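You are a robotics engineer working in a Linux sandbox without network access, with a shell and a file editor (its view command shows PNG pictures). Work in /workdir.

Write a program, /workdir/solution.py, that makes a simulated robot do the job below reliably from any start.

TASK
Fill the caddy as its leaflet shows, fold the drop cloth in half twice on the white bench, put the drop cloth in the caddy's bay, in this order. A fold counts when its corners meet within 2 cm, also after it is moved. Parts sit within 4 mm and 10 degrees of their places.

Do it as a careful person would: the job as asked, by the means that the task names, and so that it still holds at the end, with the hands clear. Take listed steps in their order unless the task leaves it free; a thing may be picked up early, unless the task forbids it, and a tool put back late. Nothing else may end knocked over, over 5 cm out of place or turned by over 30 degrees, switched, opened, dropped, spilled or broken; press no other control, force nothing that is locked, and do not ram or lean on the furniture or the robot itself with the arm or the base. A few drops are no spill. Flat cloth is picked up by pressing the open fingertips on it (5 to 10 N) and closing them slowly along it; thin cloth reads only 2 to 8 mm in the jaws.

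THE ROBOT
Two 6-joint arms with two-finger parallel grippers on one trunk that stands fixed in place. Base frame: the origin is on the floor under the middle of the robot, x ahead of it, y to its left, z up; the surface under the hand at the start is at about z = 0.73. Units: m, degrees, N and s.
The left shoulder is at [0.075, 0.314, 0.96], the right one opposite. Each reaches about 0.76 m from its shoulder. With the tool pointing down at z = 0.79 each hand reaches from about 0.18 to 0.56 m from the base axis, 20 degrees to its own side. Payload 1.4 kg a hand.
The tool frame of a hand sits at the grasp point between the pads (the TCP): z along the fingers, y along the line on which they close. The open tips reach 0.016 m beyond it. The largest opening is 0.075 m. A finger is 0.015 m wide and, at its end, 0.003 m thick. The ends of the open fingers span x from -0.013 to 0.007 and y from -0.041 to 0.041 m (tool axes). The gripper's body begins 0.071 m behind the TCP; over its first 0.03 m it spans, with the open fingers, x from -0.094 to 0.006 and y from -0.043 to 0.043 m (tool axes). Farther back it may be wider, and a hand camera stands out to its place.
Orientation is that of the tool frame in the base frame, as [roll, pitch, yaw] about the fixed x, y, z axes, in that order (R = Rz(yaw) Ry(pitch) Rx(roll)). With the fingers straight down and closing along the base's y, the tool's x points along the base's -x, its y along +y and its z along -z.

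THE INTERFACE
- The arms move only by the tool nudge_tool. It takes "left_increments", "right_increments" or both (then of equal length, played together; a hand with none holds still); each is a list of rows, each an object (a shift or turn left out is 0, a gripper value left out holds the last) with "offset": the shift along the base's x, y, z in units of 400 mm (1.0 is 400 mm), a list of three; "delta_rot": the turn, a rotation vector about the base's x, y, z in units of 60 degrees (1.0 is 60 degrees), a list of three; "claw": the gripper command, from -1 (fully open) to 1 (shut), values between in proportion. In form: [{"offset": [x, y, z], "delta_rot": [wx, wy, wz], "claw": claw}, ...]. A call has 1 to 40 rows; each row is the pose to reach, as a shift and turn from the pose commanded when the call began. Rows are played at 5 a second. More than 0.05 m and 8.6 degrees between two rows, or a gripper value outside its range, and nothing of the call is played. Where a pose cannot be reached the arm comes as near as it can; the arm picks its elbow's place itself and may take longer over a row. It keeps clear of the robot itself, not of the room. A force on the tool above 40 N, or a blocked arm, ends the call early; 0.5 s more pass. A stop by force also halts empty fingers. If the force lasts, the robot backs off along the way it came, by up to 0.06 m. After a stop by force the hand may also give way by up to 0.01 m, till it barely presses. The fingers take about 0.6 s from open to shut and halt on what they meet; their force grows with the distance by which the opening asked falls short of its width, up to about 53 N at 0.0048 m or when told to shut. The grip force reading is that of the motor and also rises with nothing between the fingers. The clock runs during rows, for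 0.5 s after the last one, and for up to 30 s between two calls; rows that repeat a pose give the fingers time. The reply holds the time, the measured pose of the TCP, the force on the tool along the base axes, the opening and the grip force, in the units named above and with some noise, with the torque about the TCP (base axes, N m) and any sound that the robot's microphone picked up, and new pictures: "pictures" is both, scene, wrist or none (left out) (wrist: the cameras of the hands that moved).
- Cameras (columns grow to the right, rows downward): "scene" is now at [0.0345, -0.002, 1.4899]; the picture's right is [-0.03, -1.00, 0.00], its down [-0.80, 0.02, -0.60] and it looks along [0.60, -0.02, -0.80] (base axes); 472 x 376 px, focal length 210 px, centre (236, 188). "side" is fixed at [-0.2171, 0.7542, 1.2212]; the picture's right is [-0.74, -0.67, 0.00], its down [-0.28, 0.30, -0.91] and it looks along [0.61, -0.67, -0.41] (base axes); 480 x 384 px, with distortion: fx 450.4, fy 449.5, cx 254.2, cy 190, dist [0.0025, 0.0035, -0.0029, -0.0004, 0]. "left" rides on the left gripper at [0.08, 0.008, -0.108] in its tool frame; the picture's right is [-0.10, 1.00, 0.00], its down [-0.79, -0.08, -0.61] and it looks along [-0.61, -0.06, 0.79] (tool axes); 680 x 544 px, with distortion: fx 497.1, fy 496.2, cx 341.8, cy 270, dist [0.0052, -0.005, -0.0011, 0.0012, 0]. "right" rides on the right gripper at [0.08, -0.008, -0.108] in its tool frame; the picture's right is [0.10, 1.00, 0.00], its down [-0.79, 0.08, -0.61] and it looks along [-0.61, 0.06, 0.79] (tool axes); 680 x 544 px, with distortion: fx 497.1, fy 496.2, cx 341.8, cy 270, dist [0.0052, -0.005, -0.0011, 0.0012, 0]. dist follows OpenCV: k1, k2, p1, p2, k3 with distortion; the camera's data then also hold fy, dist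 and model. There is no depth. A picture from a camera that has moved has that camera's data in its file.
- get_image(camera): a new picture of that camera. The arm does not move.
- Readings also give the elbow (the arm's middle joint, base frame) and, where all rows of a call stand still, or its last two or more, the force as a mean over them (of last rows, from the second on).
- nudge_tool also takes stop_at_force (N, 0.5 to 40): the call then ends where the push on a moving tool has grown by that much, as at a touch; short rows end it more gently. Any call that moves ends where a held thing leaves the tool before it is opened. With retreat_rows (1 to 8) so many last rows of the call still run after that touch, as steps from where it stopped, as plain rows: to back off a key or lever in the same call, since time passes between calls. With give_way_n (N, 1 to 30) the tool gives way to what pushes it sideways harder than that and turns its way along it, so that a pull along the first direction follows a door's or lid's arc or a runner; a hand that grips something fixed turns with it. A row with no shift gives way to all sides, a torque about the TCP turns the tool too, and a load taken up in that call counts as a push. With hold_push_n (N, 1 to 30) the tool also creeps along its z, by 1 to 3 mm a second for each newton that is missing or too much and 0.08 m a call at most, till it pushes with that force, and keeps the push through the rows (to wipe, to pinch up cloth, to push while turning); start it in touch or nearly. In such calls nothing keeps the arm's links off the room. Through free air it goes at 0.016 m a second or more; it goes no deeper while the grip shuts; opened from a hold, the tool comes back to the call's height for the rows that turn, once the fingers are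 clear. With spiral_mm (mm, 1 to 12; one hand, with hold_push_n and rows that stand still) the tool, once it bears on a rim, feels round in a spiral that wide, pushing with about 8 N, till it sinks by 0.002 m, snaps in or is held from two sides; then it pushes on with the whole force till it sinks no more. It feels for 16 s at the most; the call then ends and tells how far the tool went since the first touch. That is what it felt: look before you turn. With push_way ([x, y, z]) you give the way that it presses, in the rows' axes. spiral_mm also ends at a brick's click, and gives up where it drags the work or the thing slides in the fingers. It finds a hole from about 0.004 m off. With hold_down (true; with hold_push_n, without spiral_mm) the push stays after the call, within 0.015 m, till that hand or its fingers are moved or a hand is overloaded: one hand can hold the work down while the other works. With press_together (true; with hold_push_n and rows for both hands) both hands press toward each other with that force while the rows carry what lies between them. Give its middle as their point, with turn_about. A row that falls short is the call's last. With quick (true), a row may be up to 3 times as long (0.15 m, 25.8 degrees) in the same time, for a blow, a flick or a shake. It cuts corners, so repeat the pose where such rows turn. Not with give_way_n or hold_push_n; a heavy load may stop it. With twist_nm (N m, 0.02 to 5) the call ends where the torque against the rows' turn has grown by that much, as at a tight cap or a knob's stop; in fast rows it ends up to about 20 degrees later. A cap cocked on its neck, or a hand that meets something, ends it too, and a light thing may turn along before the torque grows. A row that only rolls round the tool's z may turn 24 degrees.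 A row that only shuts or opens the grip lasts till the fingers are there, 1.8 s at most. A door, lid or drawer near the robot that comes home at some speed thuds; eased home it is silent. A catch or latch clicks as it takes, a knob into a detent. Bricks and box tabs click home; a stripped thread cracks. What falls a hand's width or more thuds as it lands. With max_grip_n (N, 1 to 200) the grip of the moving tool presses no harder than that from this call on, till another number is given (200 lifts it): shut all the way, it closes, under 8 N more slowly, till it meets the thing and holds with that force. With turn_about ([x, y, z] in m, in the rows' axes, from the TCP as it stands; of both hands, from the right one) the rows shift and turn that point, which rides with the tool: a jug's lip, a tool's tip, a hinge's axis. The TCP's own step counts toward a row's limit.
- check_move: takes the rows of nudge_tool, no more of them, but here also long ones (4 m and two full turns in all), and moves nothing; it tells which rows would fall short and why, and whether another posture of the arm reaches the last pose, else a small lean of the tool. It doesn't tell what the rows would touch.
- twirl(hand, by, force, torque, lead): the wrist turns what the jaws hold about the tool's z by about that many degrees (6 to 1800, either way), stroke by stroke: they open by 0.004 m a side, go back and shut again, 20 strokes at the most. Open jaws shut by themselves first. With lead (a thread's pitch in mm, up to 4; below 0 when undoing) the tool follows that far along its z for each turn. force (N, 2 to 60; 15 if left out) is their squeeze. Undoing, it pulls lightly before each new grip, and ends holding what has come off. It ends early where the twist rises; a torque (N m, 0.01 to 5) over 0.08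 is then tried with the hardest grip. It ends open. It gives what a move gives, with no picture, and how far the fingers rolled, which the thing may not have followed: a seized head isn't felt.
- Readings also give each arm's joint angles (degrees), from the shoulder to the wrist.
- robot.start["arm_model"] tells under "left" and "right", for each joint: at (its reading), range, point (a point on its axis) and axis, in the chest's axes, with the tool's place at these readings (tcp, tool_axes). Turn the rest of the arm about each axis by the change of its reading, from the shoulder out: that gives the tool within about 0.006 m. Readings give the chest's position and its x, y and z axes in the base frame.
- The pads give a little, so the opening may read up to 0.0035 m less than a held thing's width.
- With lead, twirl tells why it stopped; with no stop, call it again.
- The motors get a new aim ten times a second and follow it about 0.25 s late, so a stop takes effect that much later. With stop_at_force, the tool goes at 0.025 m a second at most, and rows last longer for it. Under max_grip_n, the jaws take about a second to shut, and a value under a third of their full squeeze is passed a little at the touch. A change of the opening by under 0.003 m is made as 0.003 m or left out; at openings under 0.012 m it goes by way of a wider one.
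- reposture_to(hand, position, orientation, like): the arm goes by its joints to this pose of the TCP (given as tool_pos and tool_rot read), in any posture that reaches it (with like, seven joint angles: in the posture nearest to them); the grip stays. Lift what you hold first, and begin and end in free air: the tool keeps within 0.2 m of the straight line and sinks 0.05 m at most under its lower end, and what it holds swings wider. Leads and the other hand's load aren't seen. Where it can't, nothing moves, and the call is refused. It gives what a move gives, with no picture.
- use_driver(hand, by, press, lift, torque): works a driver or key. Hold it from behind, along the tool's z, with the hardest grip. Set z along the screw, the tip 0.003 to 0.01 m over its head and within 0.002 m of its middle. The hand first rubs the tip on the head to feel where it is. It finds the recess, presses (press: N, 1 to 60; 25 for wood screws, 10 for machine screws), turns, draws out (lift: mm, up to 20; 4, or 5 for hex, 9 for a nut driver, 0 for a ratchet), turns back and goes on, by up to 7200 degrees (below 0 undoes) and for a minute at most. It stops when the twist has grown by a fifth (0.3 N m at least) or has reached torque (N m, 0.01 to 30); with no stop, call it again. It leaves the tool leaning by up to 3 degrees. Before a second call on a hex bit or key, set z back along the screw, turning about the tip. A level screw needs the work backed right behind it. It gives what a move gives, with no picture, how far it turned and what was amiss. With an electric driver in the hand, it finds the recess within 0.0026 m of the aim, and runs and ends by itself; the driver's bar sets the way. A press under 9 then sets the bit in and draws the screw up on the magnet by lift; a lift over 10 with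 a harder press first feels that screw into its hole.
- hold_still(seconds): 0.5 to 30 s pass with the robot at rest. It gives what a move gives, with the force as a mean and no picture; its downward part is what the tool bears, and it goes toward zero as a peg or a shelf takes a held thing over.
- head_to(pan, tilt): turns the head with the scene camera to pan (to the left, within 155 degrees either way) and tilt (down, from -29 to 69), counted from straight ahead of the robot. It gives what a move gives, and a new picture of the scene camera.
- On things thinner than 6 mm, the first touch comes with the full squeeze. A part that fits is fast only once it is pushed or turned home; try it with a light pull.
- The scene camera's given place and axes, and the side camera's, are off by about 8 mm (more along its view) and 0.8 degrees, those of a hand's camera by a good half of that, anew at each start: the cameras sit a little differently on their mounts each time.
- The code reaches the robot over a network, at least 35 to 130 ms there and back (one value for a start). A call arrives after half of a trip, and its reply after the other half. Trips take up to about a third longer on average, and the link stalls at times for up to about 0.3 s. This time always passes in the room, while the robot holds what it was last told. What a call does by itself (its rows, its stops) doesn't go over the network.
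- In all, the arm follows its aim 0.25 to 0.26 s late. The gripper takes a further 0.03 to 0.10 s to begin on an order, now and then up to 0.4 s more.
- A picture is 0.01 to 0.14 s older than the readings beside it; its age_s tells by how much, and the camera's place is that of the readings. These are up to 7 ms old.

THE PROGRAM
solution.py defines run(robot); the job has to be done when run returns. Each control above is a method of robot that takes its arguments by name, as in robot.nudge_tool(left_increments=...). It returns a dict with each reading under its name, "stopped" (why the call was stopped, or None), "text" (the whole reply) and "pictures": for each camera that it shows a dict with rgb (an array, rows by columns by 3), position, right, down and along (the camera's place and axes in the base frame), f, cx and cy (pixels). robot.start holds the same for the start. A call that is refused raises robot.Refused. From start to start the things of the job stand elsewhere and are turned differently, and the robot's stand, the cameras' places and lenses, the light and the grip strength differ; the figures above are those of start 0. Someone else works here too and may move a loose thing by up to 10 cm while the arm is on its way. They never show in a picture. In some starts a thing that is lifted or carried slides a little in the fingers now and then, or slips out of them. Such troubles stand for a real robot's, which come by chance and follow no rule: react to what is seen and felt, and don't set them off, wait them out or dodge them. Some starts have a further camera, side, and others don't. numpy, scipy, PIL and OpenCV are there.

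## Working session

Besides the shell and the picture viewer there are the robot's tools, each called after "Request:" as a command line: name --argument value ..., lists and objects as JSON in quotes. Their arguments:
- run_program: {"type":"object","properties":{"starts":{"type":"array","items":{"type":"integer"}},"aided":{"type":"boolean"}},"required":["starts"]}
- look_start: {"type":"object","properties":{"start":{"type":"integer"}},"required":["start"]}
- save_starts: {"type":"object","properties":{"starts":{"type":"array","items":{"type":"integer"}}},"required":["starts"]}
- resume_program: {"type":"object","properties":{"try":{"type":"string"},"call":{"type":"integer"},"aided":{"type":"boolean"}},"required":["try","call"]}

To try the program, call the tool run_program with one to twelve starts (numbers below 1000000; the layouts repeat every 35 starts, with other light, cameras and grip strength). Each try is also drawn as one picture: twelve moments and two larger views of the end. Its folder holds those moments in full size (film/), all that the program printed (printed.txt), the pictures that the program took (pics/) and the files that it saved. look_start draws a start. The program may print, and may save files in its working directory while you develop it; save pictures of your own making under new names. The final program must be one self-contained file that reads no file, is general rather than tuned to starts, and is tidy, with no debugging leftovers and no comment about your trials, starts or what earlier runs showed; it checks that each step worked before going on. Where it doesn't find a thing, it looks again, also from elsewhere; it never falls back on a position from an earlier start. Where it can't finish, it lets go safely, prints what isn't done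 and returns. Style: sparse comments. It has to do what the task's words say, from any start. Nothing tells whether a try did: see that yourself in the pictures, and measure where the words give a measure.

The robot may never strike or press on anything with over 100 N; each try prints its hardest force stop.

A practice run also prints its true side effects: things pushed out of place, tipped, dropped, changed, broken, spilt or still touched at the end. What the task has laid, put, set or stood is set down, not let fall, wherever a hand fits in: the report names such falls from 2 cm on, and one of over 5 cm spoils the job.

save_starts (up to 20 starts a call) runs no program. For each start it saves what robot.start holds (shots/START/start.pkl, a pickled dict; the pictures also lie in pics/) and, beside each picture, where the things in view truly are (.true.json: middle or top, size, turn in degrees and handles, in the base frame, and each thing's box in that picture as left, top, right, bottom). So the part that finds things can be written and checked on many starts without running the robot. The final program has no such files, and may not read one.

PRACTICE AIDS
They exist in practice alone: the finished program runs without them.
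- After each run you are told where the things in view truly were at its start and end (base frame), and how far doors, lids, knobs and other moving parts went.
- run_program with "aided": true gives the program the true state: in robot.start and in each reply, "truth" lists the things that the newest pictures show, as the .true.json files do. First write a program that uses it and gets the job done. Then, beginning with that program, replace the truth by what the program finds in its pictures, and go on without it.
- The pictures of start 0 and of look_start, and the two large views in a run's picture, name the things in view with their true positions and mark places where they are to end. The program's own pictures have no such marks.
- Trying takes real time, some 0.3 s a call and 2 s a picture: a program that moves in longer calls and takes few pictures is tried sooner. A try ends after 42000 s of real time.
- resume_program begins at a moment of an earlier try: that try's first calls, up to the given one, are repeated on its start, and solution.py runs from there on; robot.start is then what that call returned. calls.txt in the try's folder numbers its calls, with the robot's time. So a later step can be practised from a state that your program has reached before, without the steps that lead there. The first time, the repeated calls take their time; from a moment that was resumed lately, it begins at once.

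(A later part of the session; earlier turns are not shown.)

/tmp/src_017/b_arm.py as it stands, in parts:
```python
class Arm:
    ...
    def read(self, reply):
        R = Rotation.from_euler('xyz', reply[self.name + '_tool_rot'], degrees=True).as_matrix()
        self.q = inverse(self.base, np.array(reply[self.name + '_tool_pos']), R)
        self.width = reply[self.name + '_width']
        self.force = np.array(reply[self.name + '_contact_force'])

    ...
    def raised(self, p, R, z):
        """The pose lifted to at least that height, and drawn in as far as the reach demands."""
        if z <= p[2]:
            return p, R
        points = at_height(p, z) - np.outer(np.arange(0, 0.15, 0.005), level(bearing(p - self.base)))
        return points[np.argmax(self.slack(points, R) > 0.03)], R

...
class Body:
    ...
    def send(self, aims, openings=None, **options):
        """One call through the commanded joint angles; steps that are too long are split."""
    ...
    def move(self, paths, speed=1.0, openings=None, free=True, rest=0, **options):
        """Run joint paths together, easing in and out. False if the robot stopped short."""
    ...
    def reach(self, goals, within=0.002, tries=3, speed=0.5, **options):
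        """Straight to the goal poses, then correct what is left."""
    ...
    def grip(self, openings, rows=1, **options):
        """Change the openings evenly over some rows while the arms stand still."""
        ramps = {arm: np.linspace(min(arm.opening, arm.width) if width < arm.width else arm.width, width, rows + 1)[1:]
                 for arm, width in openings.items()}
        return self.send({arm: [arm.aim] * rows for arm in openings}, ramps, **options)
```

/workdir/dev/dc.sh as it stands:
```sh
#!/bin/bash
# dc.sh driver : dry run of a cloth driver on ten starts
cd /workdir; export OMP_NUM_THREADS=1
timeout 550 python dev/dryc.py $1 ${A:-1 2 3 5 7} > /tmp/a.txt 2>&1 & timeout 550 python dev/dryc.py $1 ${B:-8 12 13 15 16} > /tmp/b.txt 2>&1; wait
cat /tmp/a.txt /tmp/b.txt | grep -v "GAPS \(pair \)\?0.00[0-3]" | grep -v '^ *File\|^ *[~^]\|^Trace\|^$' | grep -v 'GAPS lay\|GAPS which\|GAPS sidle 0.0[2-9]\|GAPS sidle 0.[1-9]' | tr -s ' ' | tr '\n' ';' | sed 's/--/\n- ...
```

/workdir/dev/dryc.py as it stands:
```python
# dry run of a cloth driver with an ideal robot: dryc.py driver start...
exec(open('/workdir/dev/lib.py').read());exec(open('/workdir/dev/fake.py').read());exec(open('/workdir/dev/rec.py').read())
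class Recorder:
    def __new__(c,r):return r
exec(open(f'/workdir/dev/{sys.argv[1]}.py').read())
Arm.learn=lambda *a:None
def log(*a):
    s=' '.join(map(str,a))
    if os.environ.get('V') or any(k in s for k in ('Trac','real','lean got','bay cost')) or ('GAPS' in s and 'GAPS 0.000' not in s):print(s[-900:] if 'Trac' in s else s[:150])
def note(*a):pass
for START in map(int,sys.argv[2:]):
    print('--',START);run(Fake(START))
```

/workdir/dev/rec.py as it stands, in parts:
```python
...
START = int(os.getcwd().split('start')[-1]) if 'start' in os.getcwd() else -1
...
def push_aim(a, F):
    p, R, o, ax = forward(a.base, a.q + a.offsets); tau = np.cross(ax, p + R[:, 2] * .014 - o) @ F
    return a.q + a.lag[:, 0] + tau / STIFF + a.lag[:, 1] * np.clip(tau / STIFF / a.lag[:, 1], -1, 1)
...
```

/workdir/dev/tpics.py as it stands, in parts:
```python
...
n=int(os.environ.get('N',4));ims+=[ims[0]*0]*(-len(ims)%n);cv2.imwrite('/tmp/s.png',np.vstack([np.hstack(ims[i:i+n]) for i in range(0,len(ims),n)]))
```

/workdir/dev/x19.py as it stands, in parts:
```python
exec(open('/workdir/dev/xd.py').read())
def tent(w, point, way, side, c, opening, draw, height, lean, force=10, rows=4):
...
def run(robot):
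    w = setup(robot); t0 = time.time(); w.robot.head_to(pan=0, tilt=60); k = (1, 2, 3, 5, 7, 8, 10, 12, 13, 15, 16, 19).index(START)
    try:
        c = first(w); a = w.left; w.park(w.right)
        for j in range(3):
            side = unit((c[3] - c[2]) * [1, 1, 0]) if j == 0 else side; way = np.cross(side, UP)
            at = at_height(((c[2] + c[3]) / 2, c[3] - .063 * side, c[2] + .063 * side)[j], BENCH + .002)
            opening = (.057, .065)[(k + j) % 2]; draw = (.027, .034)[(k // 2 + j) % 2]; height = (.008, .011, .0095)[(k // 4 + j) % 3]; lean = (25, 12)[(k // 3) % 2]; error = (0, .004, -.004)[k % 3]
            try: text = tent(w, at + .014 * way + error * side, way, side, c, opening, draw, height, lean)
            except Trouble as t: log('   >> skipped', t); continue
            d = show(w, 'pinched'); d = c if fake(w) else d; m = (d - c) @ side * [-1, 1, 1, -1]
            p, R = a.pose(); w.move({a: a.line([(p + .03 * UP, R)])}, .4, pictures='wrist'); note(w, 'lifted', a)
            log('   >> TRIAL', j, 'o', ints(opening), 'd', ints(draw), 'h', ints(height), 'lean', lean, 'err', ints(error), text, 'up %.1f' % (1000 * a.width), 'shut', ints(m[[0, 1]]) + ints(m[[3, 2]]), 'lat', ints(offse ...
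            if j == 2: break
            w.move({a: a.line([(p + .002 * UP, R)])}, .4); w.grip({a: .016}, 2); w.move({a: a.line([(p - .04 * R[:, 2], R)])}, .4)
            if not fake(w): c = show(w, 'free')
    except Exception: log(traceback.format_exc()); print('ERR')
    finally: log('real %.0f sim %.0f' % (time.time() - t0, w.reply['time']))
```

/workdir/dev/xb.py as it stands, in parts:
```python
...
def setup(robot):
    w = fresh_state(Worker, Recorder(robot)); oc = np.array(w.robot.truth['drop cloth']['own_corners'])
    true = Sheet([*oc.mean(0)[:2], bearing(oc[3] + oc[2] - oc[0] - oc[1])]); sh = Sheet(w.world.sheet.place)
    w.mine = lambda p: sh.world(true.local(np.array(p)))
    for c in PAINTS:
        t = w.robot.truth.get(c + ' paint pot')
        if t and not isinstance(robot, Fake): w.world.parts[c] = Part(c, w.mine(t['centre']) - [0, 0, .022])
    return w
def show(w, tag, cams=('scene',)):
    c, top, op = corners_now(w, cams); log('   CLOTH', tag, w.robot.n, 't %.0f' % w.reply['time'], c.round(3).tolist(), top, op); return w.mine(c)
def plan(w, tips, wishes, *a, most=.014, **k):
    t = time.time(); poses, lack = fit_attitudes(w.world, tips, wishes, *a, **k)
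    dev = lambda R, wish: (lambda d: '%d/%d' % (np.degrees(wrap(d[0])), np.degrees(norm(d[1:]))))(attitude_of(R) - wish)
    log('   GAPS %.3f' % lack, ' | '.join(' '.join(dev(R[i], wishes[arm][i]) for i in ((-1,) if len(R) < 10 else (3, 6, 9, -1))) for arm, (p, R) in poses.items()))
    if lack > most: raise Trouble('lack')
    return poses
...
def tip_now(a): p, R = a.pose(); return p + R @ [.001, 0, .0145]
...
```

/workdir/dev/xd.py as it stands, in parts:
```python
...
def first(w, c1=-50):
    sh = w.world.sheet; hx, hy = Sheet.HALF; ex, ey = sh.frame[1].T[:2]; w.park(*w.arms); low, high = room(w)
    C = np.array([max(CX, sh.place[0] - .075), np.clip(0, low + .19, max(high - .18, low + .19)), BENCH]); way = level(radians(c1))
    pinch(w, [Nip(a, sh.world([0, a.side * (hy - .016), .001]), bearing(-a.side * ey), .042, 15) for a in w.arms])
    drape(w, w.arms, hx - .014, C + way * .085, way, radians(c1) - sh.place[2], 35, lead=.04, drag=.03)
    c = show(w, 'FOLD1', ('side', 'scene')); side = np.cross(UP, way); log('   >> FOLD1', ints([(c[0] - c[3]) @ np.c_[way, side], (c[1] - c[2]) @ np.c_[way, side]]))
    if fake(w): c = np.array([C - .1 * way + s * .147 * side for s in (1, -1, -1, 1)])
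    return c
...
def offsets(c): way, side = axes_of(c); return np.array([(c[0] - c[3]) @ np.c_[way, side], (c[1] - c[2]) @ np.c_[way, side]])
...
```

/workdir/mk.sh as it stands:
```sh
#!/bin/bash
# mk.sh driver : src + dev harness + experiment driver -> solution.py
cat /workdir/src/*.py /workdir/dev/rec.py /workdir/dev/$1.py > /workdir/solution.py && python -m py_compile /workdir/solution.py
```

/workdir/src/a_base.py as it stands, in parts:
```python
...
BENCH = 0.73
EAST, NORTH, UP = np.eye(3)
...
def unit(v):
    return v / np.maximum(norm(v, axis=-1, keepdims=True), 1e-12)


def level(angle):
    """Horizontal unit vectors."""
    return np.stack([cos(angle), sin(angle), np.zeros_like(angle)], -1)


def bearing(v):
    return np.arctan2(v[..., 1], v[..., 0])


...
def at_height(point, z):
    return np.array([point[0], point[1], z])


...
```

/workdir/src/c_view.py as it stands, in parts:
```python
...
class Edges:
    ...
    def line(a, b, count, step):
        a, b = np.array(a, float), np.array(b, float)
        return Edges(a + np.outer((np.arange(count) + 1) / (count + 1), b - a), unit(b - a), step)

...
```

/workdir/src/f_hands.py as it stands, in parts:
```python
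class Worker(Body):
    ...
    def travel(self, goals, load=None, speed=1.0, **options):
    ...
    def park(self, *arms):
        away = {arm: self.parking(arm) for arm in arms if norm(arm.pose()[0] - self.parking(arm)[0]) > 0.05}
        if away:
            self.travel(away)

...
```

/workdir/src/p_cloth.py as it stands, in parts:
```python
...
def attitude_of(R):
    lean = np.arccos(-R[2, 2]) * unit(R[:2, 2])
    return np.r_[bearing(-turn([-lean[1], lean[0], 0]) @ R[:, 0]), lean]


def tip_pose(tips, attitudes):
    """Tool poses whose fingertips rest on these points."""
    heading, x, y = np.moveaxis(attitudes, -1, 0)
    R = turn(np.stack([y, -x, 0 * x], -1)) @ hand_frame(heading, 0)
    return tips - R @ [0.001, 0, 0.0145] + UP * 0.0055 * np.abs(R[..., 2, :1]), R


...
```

View /tmp/s.png

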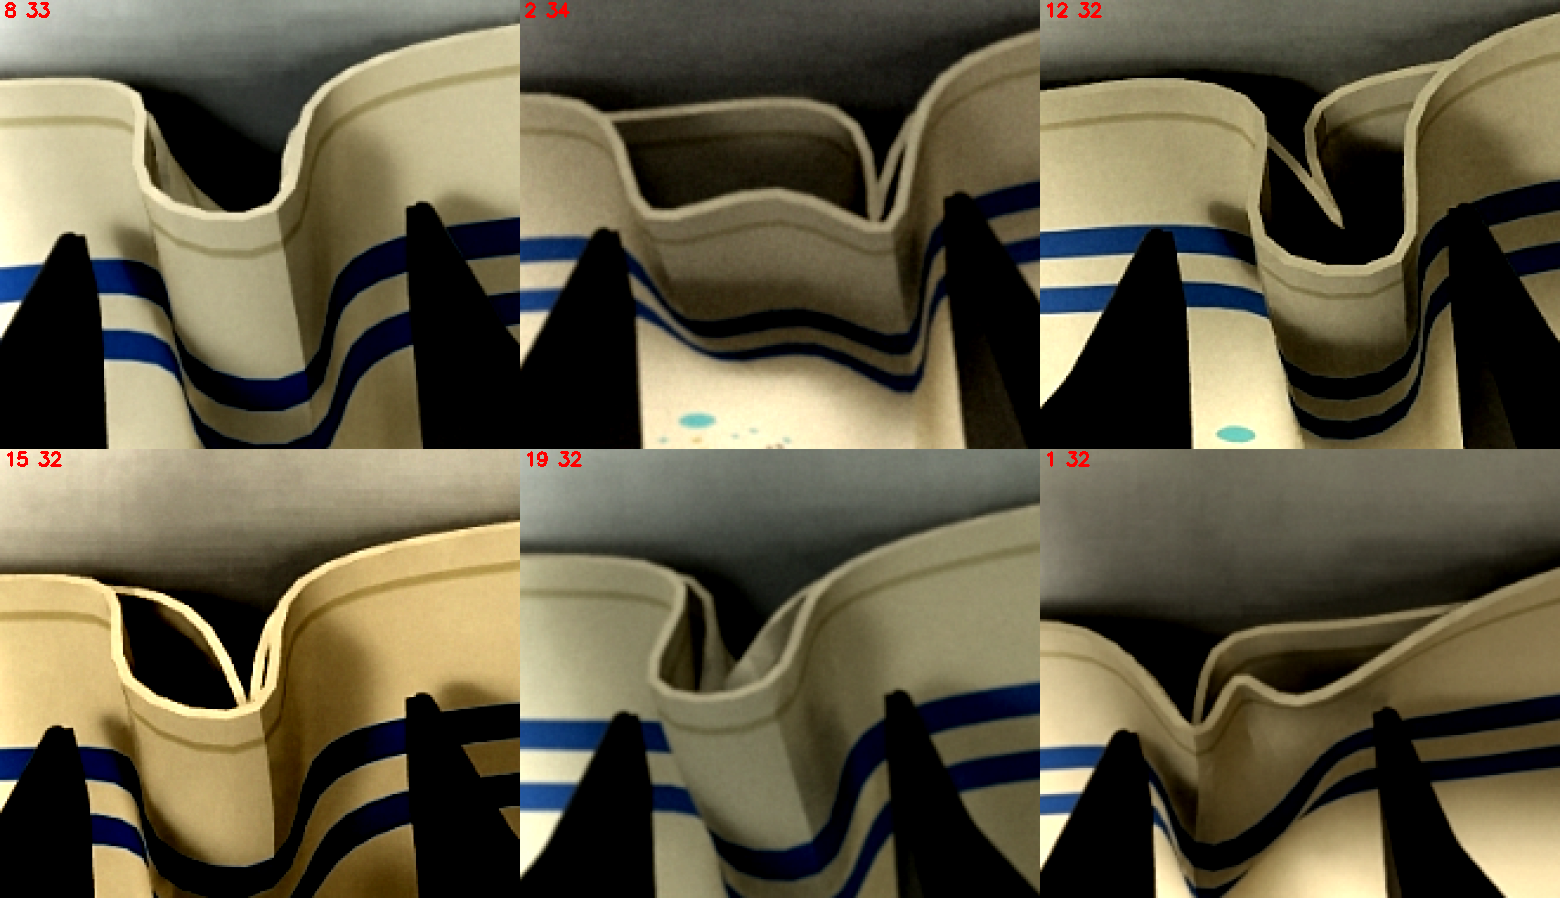

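```bash
cd /workdir
cat > dev/x20.py <<'E'
exec(open('/workdir/dev/xd.py').read())
def squeeze(w, a, pose, start, end, force, rows):
    w.move({a: a.line([(pose[0] - .004 * UP, pose[1])])}, .15, free=False)
    for attempt in range(3):
        w.send({a: list(np.linspace(a.aim, push_aim(a, -force * UP), 4)[1:])}, {a: min(a.opening, start)}, max_grip_n=200); note(w, 'pressed', a)
        if attempt == 0: at = tip_now(a)
        now = min(a.width + .002, start); k = max(2, round(rows * (now - end) / (start - end))); ok = w.send({a: [a.aim] * k}, {a: np.linspace(now, end, k + 1)[1:]}); note(w, 'closed', a)
        if ok or a.width < end + .004: break
    jam = a.width; w.send({a: list(np.linspace(a.aim, a.q + a.lag[:, 0], 3))}, {a: end}); return at, jam, attempt
def tent(w, point, way, side, c, pre, eff, lean, force=10):
    a = w.left; opening = .06; n = Nip(a, point, bearing(way), opening, lean); axes = np.c_[level(n.heading), level(n.heading + pi / 2), UP]
    pose = tip_pose(n.point, attitude_of(plan(w, {a: np.array([n.point + .03 * UP, n.point])}, {a: [n.wish] * 2}, [3, .5, .5], .06, {a: 0})[a][1][1])); at = lambda dz: a.raised(*pose, pose[0][2] + dz)
    if norm(a.pose()[0] - pose[0]) > .05: w.travel({a: at(.04)}, openings={a: opening})
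    w.reach({a: at(.016)}, tries=1, openings={a: opening}); w.reach({a: at(.007)}, .0015, tries=2, speed=.25); wide = a.width
    p1, jam1, _ = squeeze(w, a, pose, opening, opening - pre, force, 2)
    w.reach({a: at(.011)}, .0015, tries=1, speed=.25); w.reach({a: at(.009)}, .0015, tries=2, speed=.25, openings={a: eff - pre}, pictures='wrist'); note(w, 'risen', a); narrow = a.width
    d = show(w, 'tent'); d = c if fake(w) else d; m = (d - c) @ side * [-1, 1, 1, -1]
    p2, jam2, stops = squeeze(w, a, pose, eff - pre, 0, force, 5)
    note(w, 'shut', a); return f'off {ints((p1 - n.point) @ axes)}{ints((p2 - n.point) @ axes)} widths {ints([wide, jam1, narrow, jam2])} stops {stops} tent {ints(m[[0, 1]])}{ints(m[[3, 2]])} w {1000 * a.width:.1f}'
def run(robot):
    w = setup(robot); t0 = time.time(); w.robot.head_to(pan=0, tilt=60); k = (1, 2, 3, 5, 7, 8, 10, 12, 13, 15, 16, 19).index(START)
    try:
        c = first(w); a = w.left; w.park(w.right)
        for j in range(3):
            side = unit((c[3] - c[2]) * [1, 1, 0]) if j == 0 else side; way = np.cross(side, UP)
            at = at_height(((c[2] + c[3]) / 2, c[3] - .0735 * side, c[2] + .0735 * side)[j], BENCH + .002)
            pre = (.007, .012)[(k + j) % 2]; eff = (.036, .042)[(k // 2 + j) % 2]; lean = (25, 12)[(k // 4 + j // 2) % 2]; error = (0, .003, -.003)[k % 3]
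            try: text = tent(w, at + .014 * way + error * side, way, side, c, pre, eff, lean)
            except Trouble as t: log('   >> skipped', t); continue
            d = show(w, 'pinched'); d = c if fake(w) else d; m = (d - c) @ side * [-1, 1, 1, -1]
            p, R = a.pose(); w.move({a: a.line([(p + .02 * UP, R)])}, .4, pictures='wrist'); note(w, 'lifted', a)
            log('   >> TRIAL', j, 'pre', ints(pre), 'eff', ints(eff), 'lean', lean, 'err', ints(error), text, 'up %.1f' % (1000 * a.width), 'shut', ints(m[[0, 1]]) + ints(m[[3, 2]]), 'lat', ints(offsets(c)[:, 1]))
            if j == 2: break
            w.move({a: a.line([(p + .002 * UP, R)])}, .4); w.grip({a: .016}, 2); w.move({a: a.line([(p - .04 * R[:, 2], R)])}, .4)
            if not fake(w): c = show(w, 'free')
    except Exception: log(traceback.format_exc()); print('ERR')
    finally: log('real %.0f sim %.0f' % (time.time() - t0, w.reply['time']))
E
./mk.sh x20; A="1 2" B="8 19" dev/dc.sh x20 | cut -c1-420
```

```text
-- 1;real 3 sim 117;
-- 2;real 2 sim 116;
-- 8;real 3 sim 116;
-- 19;real 3 sim 116;
```

Request:
run_program --starts '[1,2,3,5,7,8,12,13,15,16,19]' --aided true

```text
start 1: the program ran to its end; ended at 128 s after 83 calls; force stops 0; side effects: drop cloth is still touched; picture: runs/028_start1/film.png
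truly, at the start (base frame, m): paint caddy middle [0.388, -0.405, 0.748], turned -81.0 degrees; red paint pot middle [0.282, 0.275, 0.764], turned -7.0 degrees; yellow paint pot middle [0.55, 0.272, 0.745], turned 87.0 degrees; green paint pot middle [0.23, 0.196, 0.764], turned 110.0 degrees; blue paint pot middle [0.359, 0.35, 0.752], turned -53.0 degrees; black paint pot middle [0.302, 0.342, 0.752], turned 129.0 degrees; stencil brush middle [0.475, 0.298, 0.791], turned -90.0 degrees; stencil brush middle [0.475, 0.246, 0.791], turned -90.0 degrees; stencil brush middle [0.475, 0.194, 0.791], turned -90.0 degrees; drop cloth middle [0.395, -0.02, 0.731], its own corners [[0.195, 0.127, 0.731], [0.197, -0.168, 0.731], [0.593, -0.166, 0.731], [0.593, 0.125, 0.731]], 99% lying open; white bench top [0.495, -0.27, 0.73], turned -90.0 degrees; caddy's bay top [0.442, -0.397, 0.736], turned -81.0 degrees; brown project board middle [0.37, 0.245, 0.745], turned -90.0 degrees; paint caddy leaflet middle [0.714, -0.039, 0.863], turned -90.0 degrees
truly, at the end (base frame, m): paint caddy middle [0.388, -0.405, 0.748], turned -81.0 degrees; red paint pot middle [0.282, 0.275, 0.764], turned -7.0 degrees; yellow paint pot middle [0.55, 0.272, 0.745], turned 87.0 degrees; green paint pot middle [0.23, 0.196, 0.764], turned 110.0 degrees; blue paint pot middle [0.359, 0.35, 0.752], turned -53.0 degrees; black paint pot middle [0.302, 0.342, 0.752], turned 129.0 degrees; stencil brush middle [0.475, 0.298, 0.791], turned -90.0 degrees; stencil brush middle [0.475, 0.246, 0.791], turned -90.0 degrees; stencil brush middle [0.475, 0.194, 0.791], turned -90.0 degrees; drop cloth middle [0.402, 0.003, 0.734], its own corners [[0.447, 0.164, 0.733], [0.249, 0.014, 0.733],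 [0.235, -0.007, 0.733], [0.452, 0.157, 0.731]], 49% lying open; white bench top [0.495, -0.27, 0.73], turned -90.0 degrees; caddy's bay top [0.442, -0.397, 0.736], turned -81.0 degrees; brown project board middle [0.37, 0.245, 0.745], turned -90.0 degrees; tile collage leaflet middle [0.564, 0.03, 0.508], turned -90.0 degrees; paint caddy leaflet middle [0.714, -0.039, 0.863], turned -90.0 degrees

start 2: the program ran to its end; ended at 138 s after 84 calls; force stops 0; side effects: none; picture: runs/028_start2/film.png
truly, at the start (base frame, m): paint caddy middle [0.532, -0.352, 0.748], turned -73.0 degrees; red paint pot middle [0.638, 0.333, 0.745], turned 95.0 degrees; yellow paint pot middle [0.51, 0.31, 0.764], turned 71.0 degrees; green paint pot middle [0.354, 0.388, 0.745], turned 7.0 degrees; blue paint pot middle [0.295, 0.261, 0.752], turned -104.0 degrees; white paint pot middle [0.542, 0.205, 0.752], turned -159.0 degrees; black paint pot middle [0.552, 0.422, 0.752], turned 22.0 degrees; stencil brush middle [0.557, 0.351, 0.791], turned -84.0 degrees; stencil brush middle [0.563, 0.3, 0.791], turned -84.0 degrees; stencil brush middle [0.568, 0.248, 0.791], turned -84.0 degrees; drop cloth middle [0.445, 0.03, 0.731], its own corners [[0.245, 0.177, 0.731], [0.247, -0.118, 0.731], [0.643, -0.116, 0.731], [0.643, 0.175, 0.731]], 99% lying open; white bench top [0.545, -0.22, 0.73], turned -90.0 degrees; caddy's bay top [0.585, -0.336, 0.736], turned -73.0 degrees; brown project board middle [0.459, 0.288, 0.745], turned -84.0 degrees
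truly, at the end (base frame, m): paint caddy middle [0.532, -0.352, 0.748], turned -73.0 degrees; red paint pot middle [0.638, 0.333, 0.745], turned 95.0 degrees; yellow paint pot middle [0.51, 0.31, 0.764], turned 71.0 degrees; green paint pot middle [0.354, 0.388, 0.745], turned 7.0 degrees; blue paint pot middle [0.295, 0.261, 0.752], turned -104.0 degrees; white paint pot middle [0.542, 0.205, 0.752], turned -159.0 degrees; black paint pot middle [0.552, 0.422, 0.752], turned 22.0 degrees; stencil brush middle [0.557, 0.351, 0.791], turned -84.0 degrees; stencil brush middle [0.563, 0.3, 0.791], turned -84.0 degrees; stencil brush middle [0.568, 0.248, 0.791], turned -84.0 degrees; drop cloth middle [0.415, 0.008, 0.733], its own corners [[0.46, 0.17, 0.733], [0.247, 0.005, 0.733], [0.247, -0.001, 0.732], [0.465, 0.161, 0.731]], 50% lying open; white bench top [0.545, -0.22, 0.73], turned -90.0 degrees; caddy's bay top [0.585, -0.336, 0.736], turned -73.0 degrees; brown project board middle [0.459, 0.288, 0.745], turned -84.0 degrees; tile collage leaflet middle [0.614, 0.08, 0.508], turned -90.0 degrees; paint caddy leaflet middle [0.76, 0.082, 0.863], turned -90.0 degrees

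start 3: the program ran to its end; ended at 132 s after 81 calls; force stops 0; side effects: none; picture: runs/028_start3/film.png
truly, at the start (base frame, m): paint caddy middle [0.483, -0.323, 0.748], turned 82.0 degrees; red paint pot middle [0.518, 0.361, 0.752], turned 51.0 degrees; yellow paint pot middle [0.646, 0.196, 0.752], turned -145.0 degrees; green paint pot middle [0.62, 0.272, 0.752], turned 55.0 degrees; blue paint pot middle [0.488, 0.179, 0.764], turned -91.0 degrees; white paint pot middle [0.393, 0.356, 0.745], turned 176.0 degrees; black paint pot middle [0.305, 0.362, 0.752], turned -56.0 degrees; stencil brush middle [0.543, 0.273, 0.791], turned -94.0 degrees; stencil brush middle [0.539, 0.221, 0.791], turned -94.0 degrees; stencil brush middle [0.535, 0.169, 0.791], turned -94.0 degrees; drop cloth middle [0.495, -0.02, 0.731], its own corners [[0.295, 0.127, 0.731], [0.297, -0.168, 0.731], [0.693, -0.166, 0.731], [0.693, 0.125, 0.731]], 99% lying open; white bench top [0.595, -0.27, 0.73], turned -90.0 degrees; caddy's bay top [0.428, -0.316, 0.736], turned 82.0 degrees; brown project board middle [0.434, 0.229, 0.745], turned -94.0 degrees
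truly, at the end (base frame, m): paint caddy middle [0.483, -0.323, 0.748], turned 82.0 degrees; red paint pot middle [0.518, 0.361, 0.752], turned 51.0 degrees; yellow paint pot middle [0.646, 0.196, 0.752], turned -145.0 degrees; green paint pot middle [0.62, 0.272, 0.752], turned 55.0 degrees; blue paint pot middle [0.488, 0.179, 0.764], turned -91.0 degrees; white paint pot middle [0.393, 0.356, 0.745], turned 176.0 degrees; black paint pot middle [0.305, 0.362, 0.752], turned -56.0 degrees; stencil brush middle [0.543, 0.273, 0.791], turned -94.0 degrees; stencil brush middle [0.539, 0.221, 0.791], turned -94.0 degrees; stencil brush middle [0.535, 0.169, 0.791], turned -94.0 degrees; drop cloth middle [0.422, 0.001, 0.733], its own corners [[0.468, 0.163, 0.751], [0.256, -0.009, 0.734], [0.25, -0.025, 0.733], [0.473, 0.15, 0.742]], 50% lying open; white bench top [0.595, -0.27, 0.73], turned -90.0 degrees; caddy's bay top [0.428, -0.316, 0.736], turned 82.0 degrees; brown project board middle [0.434, 0.229, 0.745], turned -94.0 degrees

start 5: the program ran to its end; ended at 144 s after 87 calls; force stops 0; side effects: drop cloth is still touched; picture: runs/028_start5/film.png
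truly, at the start (base frame, m): paint caddy middle [0.509, -0.343, 0.748], turned 167.0 degrees; red paint pot middle [0.387, 0.524, 0.752], turned 116.0 degrees; yellow paint pot middle [0.31, 0.499, 0.752], turned -164.0 degrees; green paint pot middle [0.612, 0.471, 0.745], turned -72.0 degrees; blue paint pot middle [0.448, 0.435, 0.764], turned 38.0 degrees; white paint pot middle [0.331, 0.28, 0.753], turned -127.0 degrees; black paint pot middle [0.325, 0.405, 0.764], turned 84.0 degrees; stencil brush middle [0.535, 0.432, 0.791], turned -87.0 degrees; stencil brush middle [0.538, 0.38, 0.791], turned -87.0 degrees; stencil brush middle [0.541, 0.328, 0.791], turned -87.0 degrees; drop cloth middle [0.445, 0.13, 0.731], its own corners [[0.245, 0.277, 0.731], [0.247, -0.018, 0.731], [0.643, -0.016, 0.731], [0.643, 0.275, 0.731]], 99% lying open; white bench top [0.545, -0.12, 0.73], turned -90.0 degrees; brown project board middle [0.433, 0.375, 0.745], turned -87.0 degrees
truly, at the end (base frame, m): paint caddy middle [0.509, -0.343, 0.748], turned 167.0 degrees; red paint pot middle [0.387, 0.524, 0.752], turned 116.0 degrees; yellow paint pot middle [0.31, 0.499, 0.752], turned -164.0 degrees; green paint pot middle [0.612, 0.471, 0.745], turned -72.0 degrees; blue paint pot middle [0.448, 0.435, 0.764], turned 38.0 degrees; white paint pot middle [0.395, 0.281, 0.752], turned -64.0 degrees; black paint pot middle [0.325, 0.405, 0.764], turned 84.0 degrees; stencil brush middle [0.535, 0.432, 0.791], turned -87.0 degrees; stencil brush middle [0.538, 0.38, 0.791], turned -87.0 degrees; stencil brush middle [0.541, 0.328, 0.791], turned -87.0 degrees; drop cloth middle [0.389, 0.063, 0.733], its own corners [[0.416, 0.231, 0.733], [0.231, 0.066, 0.731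], [0.224, 0.036, 0.733], [0.45, 0.22, 0.731]], 51% lying open; white bench top [0.545, -0.12, 0.73], turned -90.0 degrees; caddy's bay top [0.497, -0.396, 0.736], turned 167.0 degrees; brown project board middle [0.433, 0.375, 0.745], turned -87.0 degrees

start 7: the program ran to its end; ended at 136 s after 85 calls; force stops 0; side effects: drop cloth is still touched; picture: runs/028_start7/film.png
truly, at the start (base frame, m): paint caddy middle [0.419, -0.316, 0.748], turned -94.0 degrees; red paint pot middle [0.333, 0.286, 0.764], turned 71.0 degrees; yellow paint pot middle [0.566, 0.276, 0.752], turned 147.0 degrees; green paint pot middle [0.38, 0.372, 0.752], turned 52.0 degrees; blue paint pot middle [0.483, 0.399, 0.752], turned -45.0 degrees; white paint pot middle [0.235, 0.415, 0.752], turned -143.0 degrees; black paint pot middle [0.268, 0.224, 0.764], turned -127.0 degrees; stencil brush middle [0.469, 0.334, 0.791], turned -85.0 degrees; stencil brush middle [0.474, 0.283, 0.791], turned -85.0 degrees; stencil brush middle [0.479, 0.231, 0.791], turned -85.0 degrees; drop cloth middle [0.431, 0.046, 0.732], its own corners [[0.24, 0.199, 0.75], [0.226, -0.092, 0.731], [0.623, -0.109, 0.731], [0.635, 0.181, 0.731]], 100% lying open; white bench top [0.545, -0.22, 0.73], turned -90.0 degrees; caddy's bay top [0.474, -0.319, 0.736], turned -94.0 degrees; brown project board middle [0.369, 0.273, 0.745], turned -85.0 degrees
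truly, at the end (base frame, m): paint caddy middle [0.419, -0.316, 0.748], turned -94.0 degrees; red paint pot middle [0.333, 0.286, 0.764], turned 71.0 degrees; yellow paint pot middle [0.566, 0.276, 0.752], turned 147.0 degrees; green paint pot middle [0.38, 0.372, 0.752], turned 52.0 degrees; blue paint pot middle [0.483, 0.399, 0.752], turned -45.0 degrees; white paint pot middle [0.235, 0.415, 0.752], turned -143.0 degrees; black paint pot middle [0.268, 0.224, 0.764], turned -127.0 degrees; stencil brush middle [0.469, 0.334, 0.791], turned -85.0 degrees; stencil brush middle [0.474, 0.283, 0.791], turned -85.0 degrees; stencil brush middle [0.479, 0.231, 0.791], turned -85.0 degrees; drop cloth middle [0.401, 0.008, 0.735], its own corners [[0.422, 0.172, 0.731], [0.262, -0.004, 0.735], [0.235, -0.024, 0.733], [0.455, 0.166, 0.731]], 50% lying open; white bench top [0.545, -0.22, 0.73], turned -90.0 degrees; caddy's bay top [0.474, -0.319, 0.736], turned -94.0 degrees; brown project board middle [0.369, 0.273, 0.745], turned -85.0 degrees; tile collage leaflet middle [0.614, 0.08, 0.508], turned -90.0 degrees

start 8: the program ran to its end; ended at 132 s after 84 calls; force stops 0; side effects: drop cloth is still touched; picture: runs/028_start8/film.png
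truly, at the start (base frame, m): paint caddy middle [0.437, -0.273, 0.748], turned -94.0 degrees; red paint pot middle [0.31, 0.425, 0.752], turned -180.0 degrees; yellow paint pot middle [0.407, 0.43, 0.752], turned 80.0 degrees; green paint pot middle [0.593, 0.278, 0.745], turned -83.0 degrees; blue paint pot middle [0.293, 0.256, 0.764], turned 173.0 degrees; white paint pot middle [0.55, 0.4, 0.752], turned -136.0 degrees; black paint pot middle [0.21, 0.289, 0.752], turned -1.0 degrees; stencil brush middle [0.515, 0.341, 0.791], turned -84.0 degrees; stencil brush middle [0.521, 0.29, 0.791], turned -84.0 degrees; stencil brush middle [0.526, 0.238, 0.791], turned -84.0 degrees; drop cloth middle [0.445, 0.049, 0.731], its own corners [[0.236, 0.182, 0.731], [0.257, -0.112, 0.731], [0.653, -0.083, 0.731], [0.632, 0.206, 0.731]], 100% lying open; caddy's bay top [0.492, -0.277, 0.736], turned -94.0 degrees; brown project board middle [0.416, 0.279, 0.745], turned -84.0 degrees
truly, at the end (base frame, m): paint caddy middle [0.437, -0.273, 0.748], turned -94.0 degrees; red paint pot middle [0.31, 0.425, 0.752], turned -180.0 degrees; yellow paint pot middle [0.407, 0.43, 0.752], turned 80.0 degrees; green paint pot middle [0.593, 0.278, 0.745], turned -83.0 degrees; blue paint pot middle [0.293, 0.256, 0.764], turned 173.0 degrees; white paint pot middle [0.55, 0.4, 0.752], turned -136.0 degrees; black paint pot middle [0.21, 0.289, 0.752], turned -1.0 degrees; stencil brush middle [0.515, 0.341, 0.791], turned -84.0 degrees; stencil brush middle [0.521, 0.29, 0.791], turned -84.0 degrees; stencil brush middle [0.526, 0.238, 0.791], turned -84.0 degrees; drop cloth middle [0.413, 0.04, 0.734], its own corners [[0.449, 0.205, 0.731], [0.272, 0.027, 0.744],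 [0.246, 0.021, 0.733], [0.47, 0.2, 0.731]], 49% lying open; white bench top [0.545, -0.22, 0.73], turned -90.0 degrees; caddy's bay top [0.492, -0.277, 0.736], turned -94.0 degrees; brown project board middle [0.416, 0.279, 0.745], turned -84.0 degrees

start 12: the program ran to its end; ended at 125 s after 86 calls; force stops 0; side effects: drop cloth is still touched; picture: runs/028_start12/film.png
truly, at the start (base frame, m): paint caddy middle [0.463, -0.342, 0.748], turned -95.0 degrees; red paint pot middle [0.3, 0.4, 0.752], turned 131.0 degrees; yellow paint pot middle [0.246, 0.281, 0.764], turned 99.0 degrees; green paint pot middle [0.268, 0.222, 0.764], turned -112.0 degrees; blue paint pot middle [0.575, 0.367, 0.752], turned 54.0 degrees; white paint pot middle [0.485, 0.413, 0.752], turned -81.0 degrees; black paint pot middle [0.553, 0.236, 0.752], turned -104.0 degrees; stencil brush middle [0.487, 0.341, 0.791], turned -87.0 degrees; stencil brush middle [0.49, 0.289, 0.791], turned -87.0 degrees; stencil brush middle [0.493, 0.237, 0.791], turned -87.0 degrees; drop cloth middle [0.445, 0.03, 0.731], its own corners [[0.245, 0.177, 0.731], [0.247, -0.118, 0.731], [0.643, -0.116, 0.731], [0.643, 0.175, 0.731]], 99% lying open; white bench top [0.545, -0.22, 0.73], turned -90.0 degrees; caddy's bay top [0.518, -0.347, 0.736], turned -95.0 degrees; brown project board middle [0.385, 0.283, 0.745], turned -87.0 degrees
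truly, at the end (base frame, m): paint caddy middle [0.463, -0.342, 0.748], turned -95.0 degrees; red paint pot middle [0.3, 0.4, 0.752], turned 131.0 degrees; yellow paint pot middle [0.246, 0.281, 0.764], turned 99.0 degrees; green paint pot middle [0.268, 0.222, 0.764], turned -112.0 degrees; blue paint pot middle [0.575, 0.367, 0.752], turned 54.0 degrees; white paint pot middle [0.485, 0.413, 0.752], turned -81.0 degrees; black paint pot middle [0.553, 0.236, 0.752], turned -104.0 degrees; stencil brush middle [0.487, 0.341, 0.791], turned -87.0 degrees; stencil brush middle [0.49, 0.289, 0.791], turned -87.0 degrees; stencil brush middle [0.493, 0.237, 0.791], turned -87.0 degrees; drop cloth middle [0.401, 0.007, 0.735], its own corners [[0.418, 0.171, 0.732], [0.273, -0.003, 0.75], [0.236, -0.017, 0.733], [0.464, 0.161, 0.731]], 49% lying open; white bench top [0.545, -0.22, 0.73], turned -90.0 degrees; caddy's bay top [0.518, -0.347, 0.736], turned -95.0 degrees; brown project board middle [0.385, 0.283, 0.745], turned -87.0 degrees; tile collage leaflet middle [0.614, 0.08, 0.508], turned -90.0 degrees

start 13: the program ran to its end; ended at 128 s after 85 calls; force stops 0; side effects: none; picture: runs/028_start13/film.png
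truly, at the start (base frame, m): paint caddy middle [0.467, -0.285, 0.748], turned -172.0 degrees; red paint pot middle [0.314, 0.478, 0.752], turned 119.0 degrees; yellow paint pot middle [0.387, 0.371, 0.764], turned -169.0 degrees; green paint pot middle [0.574, 0.453, 0.752], turned -55.0 degrees; blue paint pot middle [0.566, 0.374, 0.752], turned -176.0 degrees; white paint pot middle [0.475, 0.53, 0.752], turned -91.0 degrees; black paint pot middle [0.427, 0.317, 0.764], turned -116.0 degrees; stencil brush middle [0.486, 0.424, 0.791], turned -94.0 degrees; stencil brush middle [0.483, 0.372, 0.791], turned -94.0 degrees; stencil brush middle [0.479, 0.32, 0.791], turned -94.0 degrees; drop cloth middle [0.445, 0.13, 0.731], its own corners [[0.245, 0.277, 0.731], [0.247, -0.018, 0.731], [0.643, -0.016, 0.731], [0.643, 0.275, 0.731]], 99% lying open; white bench top [0.545, -0.12, 0.73], turned -90.0 degrees; caddy's bay top [0.474, -0.34, 0.736], turned -172.0 degrees; brown project board middle [0.378, 0.38, 0.745], turned -94.0 degrees
truly, at the end (base frame, m): paint caddy middle [0.467, -0.285, 0.748], turned -172.0 degrees; red paint pot middle [0.314, 0.478, 0.752], turned 119.0 degrees; yellow paint pot middle [0.387, 0.371, 0.764], turned -169.0 degrees; green paint pot middle [0.574, 0.453, 0.752], turned -55.0 degrees; blue paint pot middle [0.566, 0.374, 0.752], turned -176.0 degrees; white paint pot middle [0.475, 0.53, 0.752], turned -91.0 degrees; black paint pot middle [0.427, 0.317, 0.764], turned -116.0 degrees; stencil brush middle [0.486, 0.424, 0.791], turned -94.0 degrees; stencil brush middle [0.483, 0.372, 0.791], turned -94.0 degrees; stencil brush middle [0.479, 0.32, 0.791], turned -94.0 degrees; drop cloth middle [0.413, 0.128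, 0.733], its own corners [[0.439, 0.281, 0.731], [0.245, 0.133, 0.734], [0.25, 0.134, 0.732], [0.482, 0.279, 0.731]], 49% lying open; white bench top [0.545, -0.12, 0.73], turned -90.0 degrees; caddy's bay top [0.474, -0.34, 0.736], turned -172.0 degrees; brown project board middle [0.378, 0.38, 0.745], turned -94.0 degrees

start 15: the program ran to its end; ended at 132 s after 89 calls; force stops 0; side effects: none; picture: runs/028_start15/film.png
truly, at the start (base frame, m): paint caddy middle [0.398, -0.405, 0.748], turned 14.0 degrees; red paint pot middle [0.582, 0.341, 0.745], turned 93.0 degrees; yellow paint pot middle [0.458, 0.252, 0.764], turned 102.0 degrees; green paint pot middle [0.354, 0.42, 0.752], turned -46.0 degrees; blue paint pot middle [0.591, 0.286, 0.752], turned 74.0 degrees; white paint pot middle [0.467, 0.431, 0.752], turned -70.0 degrees; black paint pot middle [0.412, 0.223, 0.764], turned -72.0 degrees; stencil brush middle [0.497, 0.347, 0.791], turned -85.0 degrees; stencil brush middle [0.502, 0.295, 0.791], turned -85.0 degrees; stencil brush middle [0.506, 0.243, 0.791], turned -85.0 degrees; drop cloth middle [0.445, 0.03, 0.731], its own corners [[0.245, 0.177, 0.731], [0.247, -0.118, 0.731], [0.643, -0.116, 0.731], [0.643, 0.175, 0.731]], 99% lying open; white bench top [0.545, -0.22, 0.73], turned -90.0 degrees; caddy's bay top [0.385, -0.351, 0.736], turned 14.0 degrees; brown project board middle [0.397, 0.286, 0.745], turned -85.0 degrees
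truly, at the end (base frame, m): paint caddy middle [0.398, -0.405, 0.748], turned 14.0 degrees; red paint pot middle [0.582, 0.341, 0.745], turned 93.0 degrees; yellow paint pot middle [0.458, 0.252, 0.764], turned 102.0 degrees; green paint pot middle [0.354, 0.42, 0.752], turned -46.0 degrees; blue paint pot middle [0.591, 0.286, 0.752], turned 74.0 degrees; white paint pot middle [0.467, 0.431, 0.752], turned -70.0 degrees; black paint pot middle [0.412, 0.223, 0.764], turned -72.0 degrees; stencil brush middle [0.497, 0.347, 0.791], turned -85.0 degrees; stencil brush middle [0.502, 0.295, 0.791], turned -85.0 degrees; stencil brush middle [0.506, 0.243, 0.791], turned -85.0 degrees; drop cloth middle [0.408, -0.002, 0.733], its own corners [[0.446, 0.158, 0.731], [0.248, 0.013, 0.732], [0.237, -0.017, 0.734], [0.474, 0.152, 0.731]], 50% lying open; white bench top [0.545, -0.22, 0.73], turned -90.0 degrees; caddy's bay top [0.385, -0.351, 0.736], turned 14.0 degrees; brown project board middle [0.397, 0.286, 0.745], turned -85.0 degrees; tile collage leaflet middle [0.614, 0.08, 0.508], turned -90.0 degrees; paint caddy leaflet middle [0.76, 0.026, 0.863], turned -87.0 degrees

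start 16: the program ran to its end; ended at 125 s after 81 calls; force stops 0; side effects: drop cloth is still touched; picture: runs/028_start16/film.png
truly, at the start (base frame, m): paint caddy middle [0.483, -0.393, 0.748], turned 79.0 degrees; red paint pot middle [0.581, 0.352, 0.752], turned 19.0 degrees; yellow paint pot middle [0.272, 0.334, 0.752], turned 32.0 degrees; green paint pot middle [0.412, 0.368, 0.752], turned 144.0 degrees; blue paint pot middle [0.596, 0.193, 0.752], turned -18.0 degrees; white paint pot middle [0.401, 0.254, 0.764], turned 37.0 degrees; black paint pot middle [0.237, 0.202, 0.764], turned -17.0 degrees; stencil brush middle [0.474, 0.279, 0.791], turned -95.0 degrees; stencil brush middle [0.47, 0.227, 0.791], turned -95.0 degrees; stencil brush middle [0.466, 0.176, 0.791], turned -95.0 degrees; drop cloth middle [0.445, -0.02, 0.731], its own corners [[0.245, 0.127, 0.731], [0.247, -0.168, 0.731], [0.643, -0.166, 0.731], [0.643, 0.125, 0.731]], 99% lying open; white bench top [0.545, -0.27, 0.73], turned -90.0 degrees; caddy's bay top [0.429, -0.383, 0.736], turned 79.0 degrees; brown project board middle [0.365, 0.236, 0.745], turned -95.0 degrees
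truly, at the end (base frame, m): paint caddy middle [0.483, -0.393, 0.748], turned 79.0 degrees; red paint pot middle [0.581, 0.352, 0.752], turned 19.0 degrees; yellow paint pot middle [0.272, 0.334, 0.752], turned 32.0 degrees; green paint pot middle [0.412, 0.368, 0.752], turned 144.0 degrees; blue paint pot middle [0.596, 0.193, 0.752], turned -18.0 degrees; white paint pot middle [0.401, 0.254, 0.764], turned 37.0 degrees; black paint pot middle [0.237, 0.202, 0.764], turned -17.0 degrees; stencil brush middle [0.474, 0.279, 0.791], turned -95.0 degrees; stencil brush middle [0.47, 0.227, 0.791], turned -95.0 degrees; stencil brush middle [0.466, 0.176, 0.791], turned -95.0 degrees; drop cloth middle [0.391, -0.015, 0.735], its own corners [[0.415, 0.147, 0.731], [0.248, -0.021, 0.733], [0.225, -0.04, 0.733], [0.453, 0.141, 0.731]], 50% lying open; white bench top [0.545, -0.27, 0.73], turned -90.0 degrees; caddy's bay top [0.429, -0.383, 0.736], turned 79.0 degrees; brown project board middle [0.365, 0.236, 0.745], turned -95.0 degrees; tile collage leaflet middle [0.614, 0.03, 0.508], turned -90.0 degrees

start 19: the program ran to its end; ended at 121 s after 82 calls; force stops 0; side effects: drop cloth is still touched; picture: runs/028_start19/film.png
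truly, at the start (base frame, m): paint caddy middle [0.52, -0.419, 0.748], turned 162.0 degrees; red paint pot middle [0.223, 0.27, 0.752], turned 121.0 degrees; yellow paint pot middle [0.344, 0.401, 0.752], turned 54.0 degrees; green paint pot middle [0.578, 0.287, 0.752], turned -173.0 degrees; blue paint pot middle [0.567, 0.359, 0.752], turned 11.0 degrees; white paint pot middle [0.211, 0.216, 0.752], turned 163.0 degrees; black paint pot middle [0.228, 0.353, 0.745], turned -90.0 degrees; stencil brush middle [0.5, 0.352, 0.791], turned -90.0 degrees; stencil brush middle [0.5, 0.3, 0.791], turned -90.0 degrees; stencil brush middle [0.5, 0.248, 0.791], turned -90.0 degrees; drop cloth middle [0.46, 0.03, 0.731], its own corners [[0.257, 0.173, 0.731], [0.265, -0.122, 0.731], [0.661, -0.112, 0.731], [0.655, 0.178, 0.731]], 100% lying open; white bench top [0.545, -0.22, 0.73], turned -90.0 degrees; caddy's bay top [0.503, -0.471, 0.736], turned 162.0 degrees; brown project board middle [0.395, 0.3, 0.745], turned -90.0 degrees
truly, at the end (base frame, m): paint caddy middle [0.52, -0.419, 0.748], turned 162.0 degrees; red paint pot middle [0.223, 0.27, 0.752], turned 121.0 degrees; yellow paint pot middle [0.344, 0.401, 0.752], turned 54.0 degrees; green paint pot middle [0.578, 0.287, 0.752], turned -173.0 degrees; blue paint pot middle [0.567, 0.359, 0.752], turned 11.0 degrees; white paint pot middle [0.211, 0.216, 0.752], turned 163.0 degrees; black paint pot middle [0.228, 0.353, 0.745], turned -90.0 degrees; stencil brush middle [0.5, 0.352, 0.791], turned -90.0 degrees; stencil brush middle [0.5, 0.3, 0.791], turned -90.0 degrees; stencil brush middle [0.5, 0.248, 0.791], turned -90.0 degrees; drop cloth middle [0.402, 0.009, 0.736], its own corners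 [[0.448, 0.17, 0.733], [0.254, 0.016, 0.734], [0.248, 0.017, 0.734], [0.458, 0.168, 0.731]], 48% lying open; white bench top [0.545, -0.22, 0.73], turned -90.0 degrees; caddy's bay top [0.503, -0.471, 0.736], turned 162.0 degrees; brown project board middle [0.395, 0.3, 0.745], turned -90.0 degrees; tile collage leaflet middle [0.614, 0.08, 0.508], turned -90.0 degrees
```

```bash
cd /workdir; for s in 1 2 3 5 7 8 12 13 15 16 19; do grep -h "TRIAL 0" runs/028_start$s/log.txt | sed "s/   >> TRIAL/s$s/"; done | sort -k2,2n -k4,4n -k6,6n; python dev/tpics.py 028 left risen,lifted 1 2 3 5 7 8 12 13
```

```text
s1 0 pre 7 eff 36 lean 25 err 0 off [3,-1,2][4,0,2] widths [60,53,29,2] stops 0 tent [4,4][3,4] w 1.6 up 1.6 shut [19,22][14,22] lat [0,1]
s13 0 pre 7 eff 36 lean 25 err -3 off [-1,1,0][0,2,0] widths [60,53,28,7] stops 1 tent [4,2][5,2] w 6.7 up 6.5 shut [35,13][2,8] lat [-2,0]
s7 0 pre 7 eff 36 lean 12 err 3 off [2,0,0][-3,-2,-1] widths [60,53,29,2] stops 0 tent [4,4][4,4] w 1.9 up 1.9 shut [17,20][7,7] lat [3,3]
s16 0 pre 7 eff 42 lean 25 err 3 off [-1,0,0][-1,0,0] widths [60,52,35,2] stops 0 tent [6,5][5,5] w 2.0 up 2.0 shut [21,21][3,8] lat [3,2]
s3 0 pre 7 eff 42 lean 25 err -3 off [0,1,1][1,0,1] widths [60,52,35,0] stops 0 tent [5,2][5,3] w 0.0 up 0.0 shut [5,7][5,6] lat [2,3]
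s15 0 pre 12 eff 36 lean 25 err 0 off [1,-1,2][1,-1,2] widths [60,47,24,8] stops 0 tent [6,5][5,6] w 2.7 up 1.5 shut [8,39][4,10] lat [1,1]
s2 0 pre 12 eff 36 lean 25 err 3 off [0,0,2][1,1,2] widths [60,48,24,1] stops 0 tent [6,6][6,5] w 0.0 up 0.0 shut [17,18][8,15] lat [3,2]
s8 0 pre 12 eff 36 lean 12 err -3 off [-1,0,0][-1,0,1] widths [60,48,24,0] stops 0 tent [8,6][6,7] w 0.0 up 0.0 shut [6,3][4,2] lat [1,2]
s12 0 pre 12 eff 42 lean 12 err 3 off [0,-1,0][-1,0,0] widths [60,48,30,2] stops 0 tent [13,8][7,8] w 2.0 up 2.0 shut [38,28][5,4] lat [3,2]
s19 0 pre 12 eff 42 lean 25 err -3 off [-1,0,2][0,0,2] widths [60,48,30,0] stops 0 tent [7,6][6,6] w 0.0 up 0.0 shut [5,7][3,6] lat [2,2]
s5 0 pre 12 eff 42 lean 25 err 0 off [1,1,2][2,1,1] widths [60,47,29,3] stops 0 tent [9,9][7,9] w 2.6 up 2.6 shut [18,22][4,10] lat [1,0]
```

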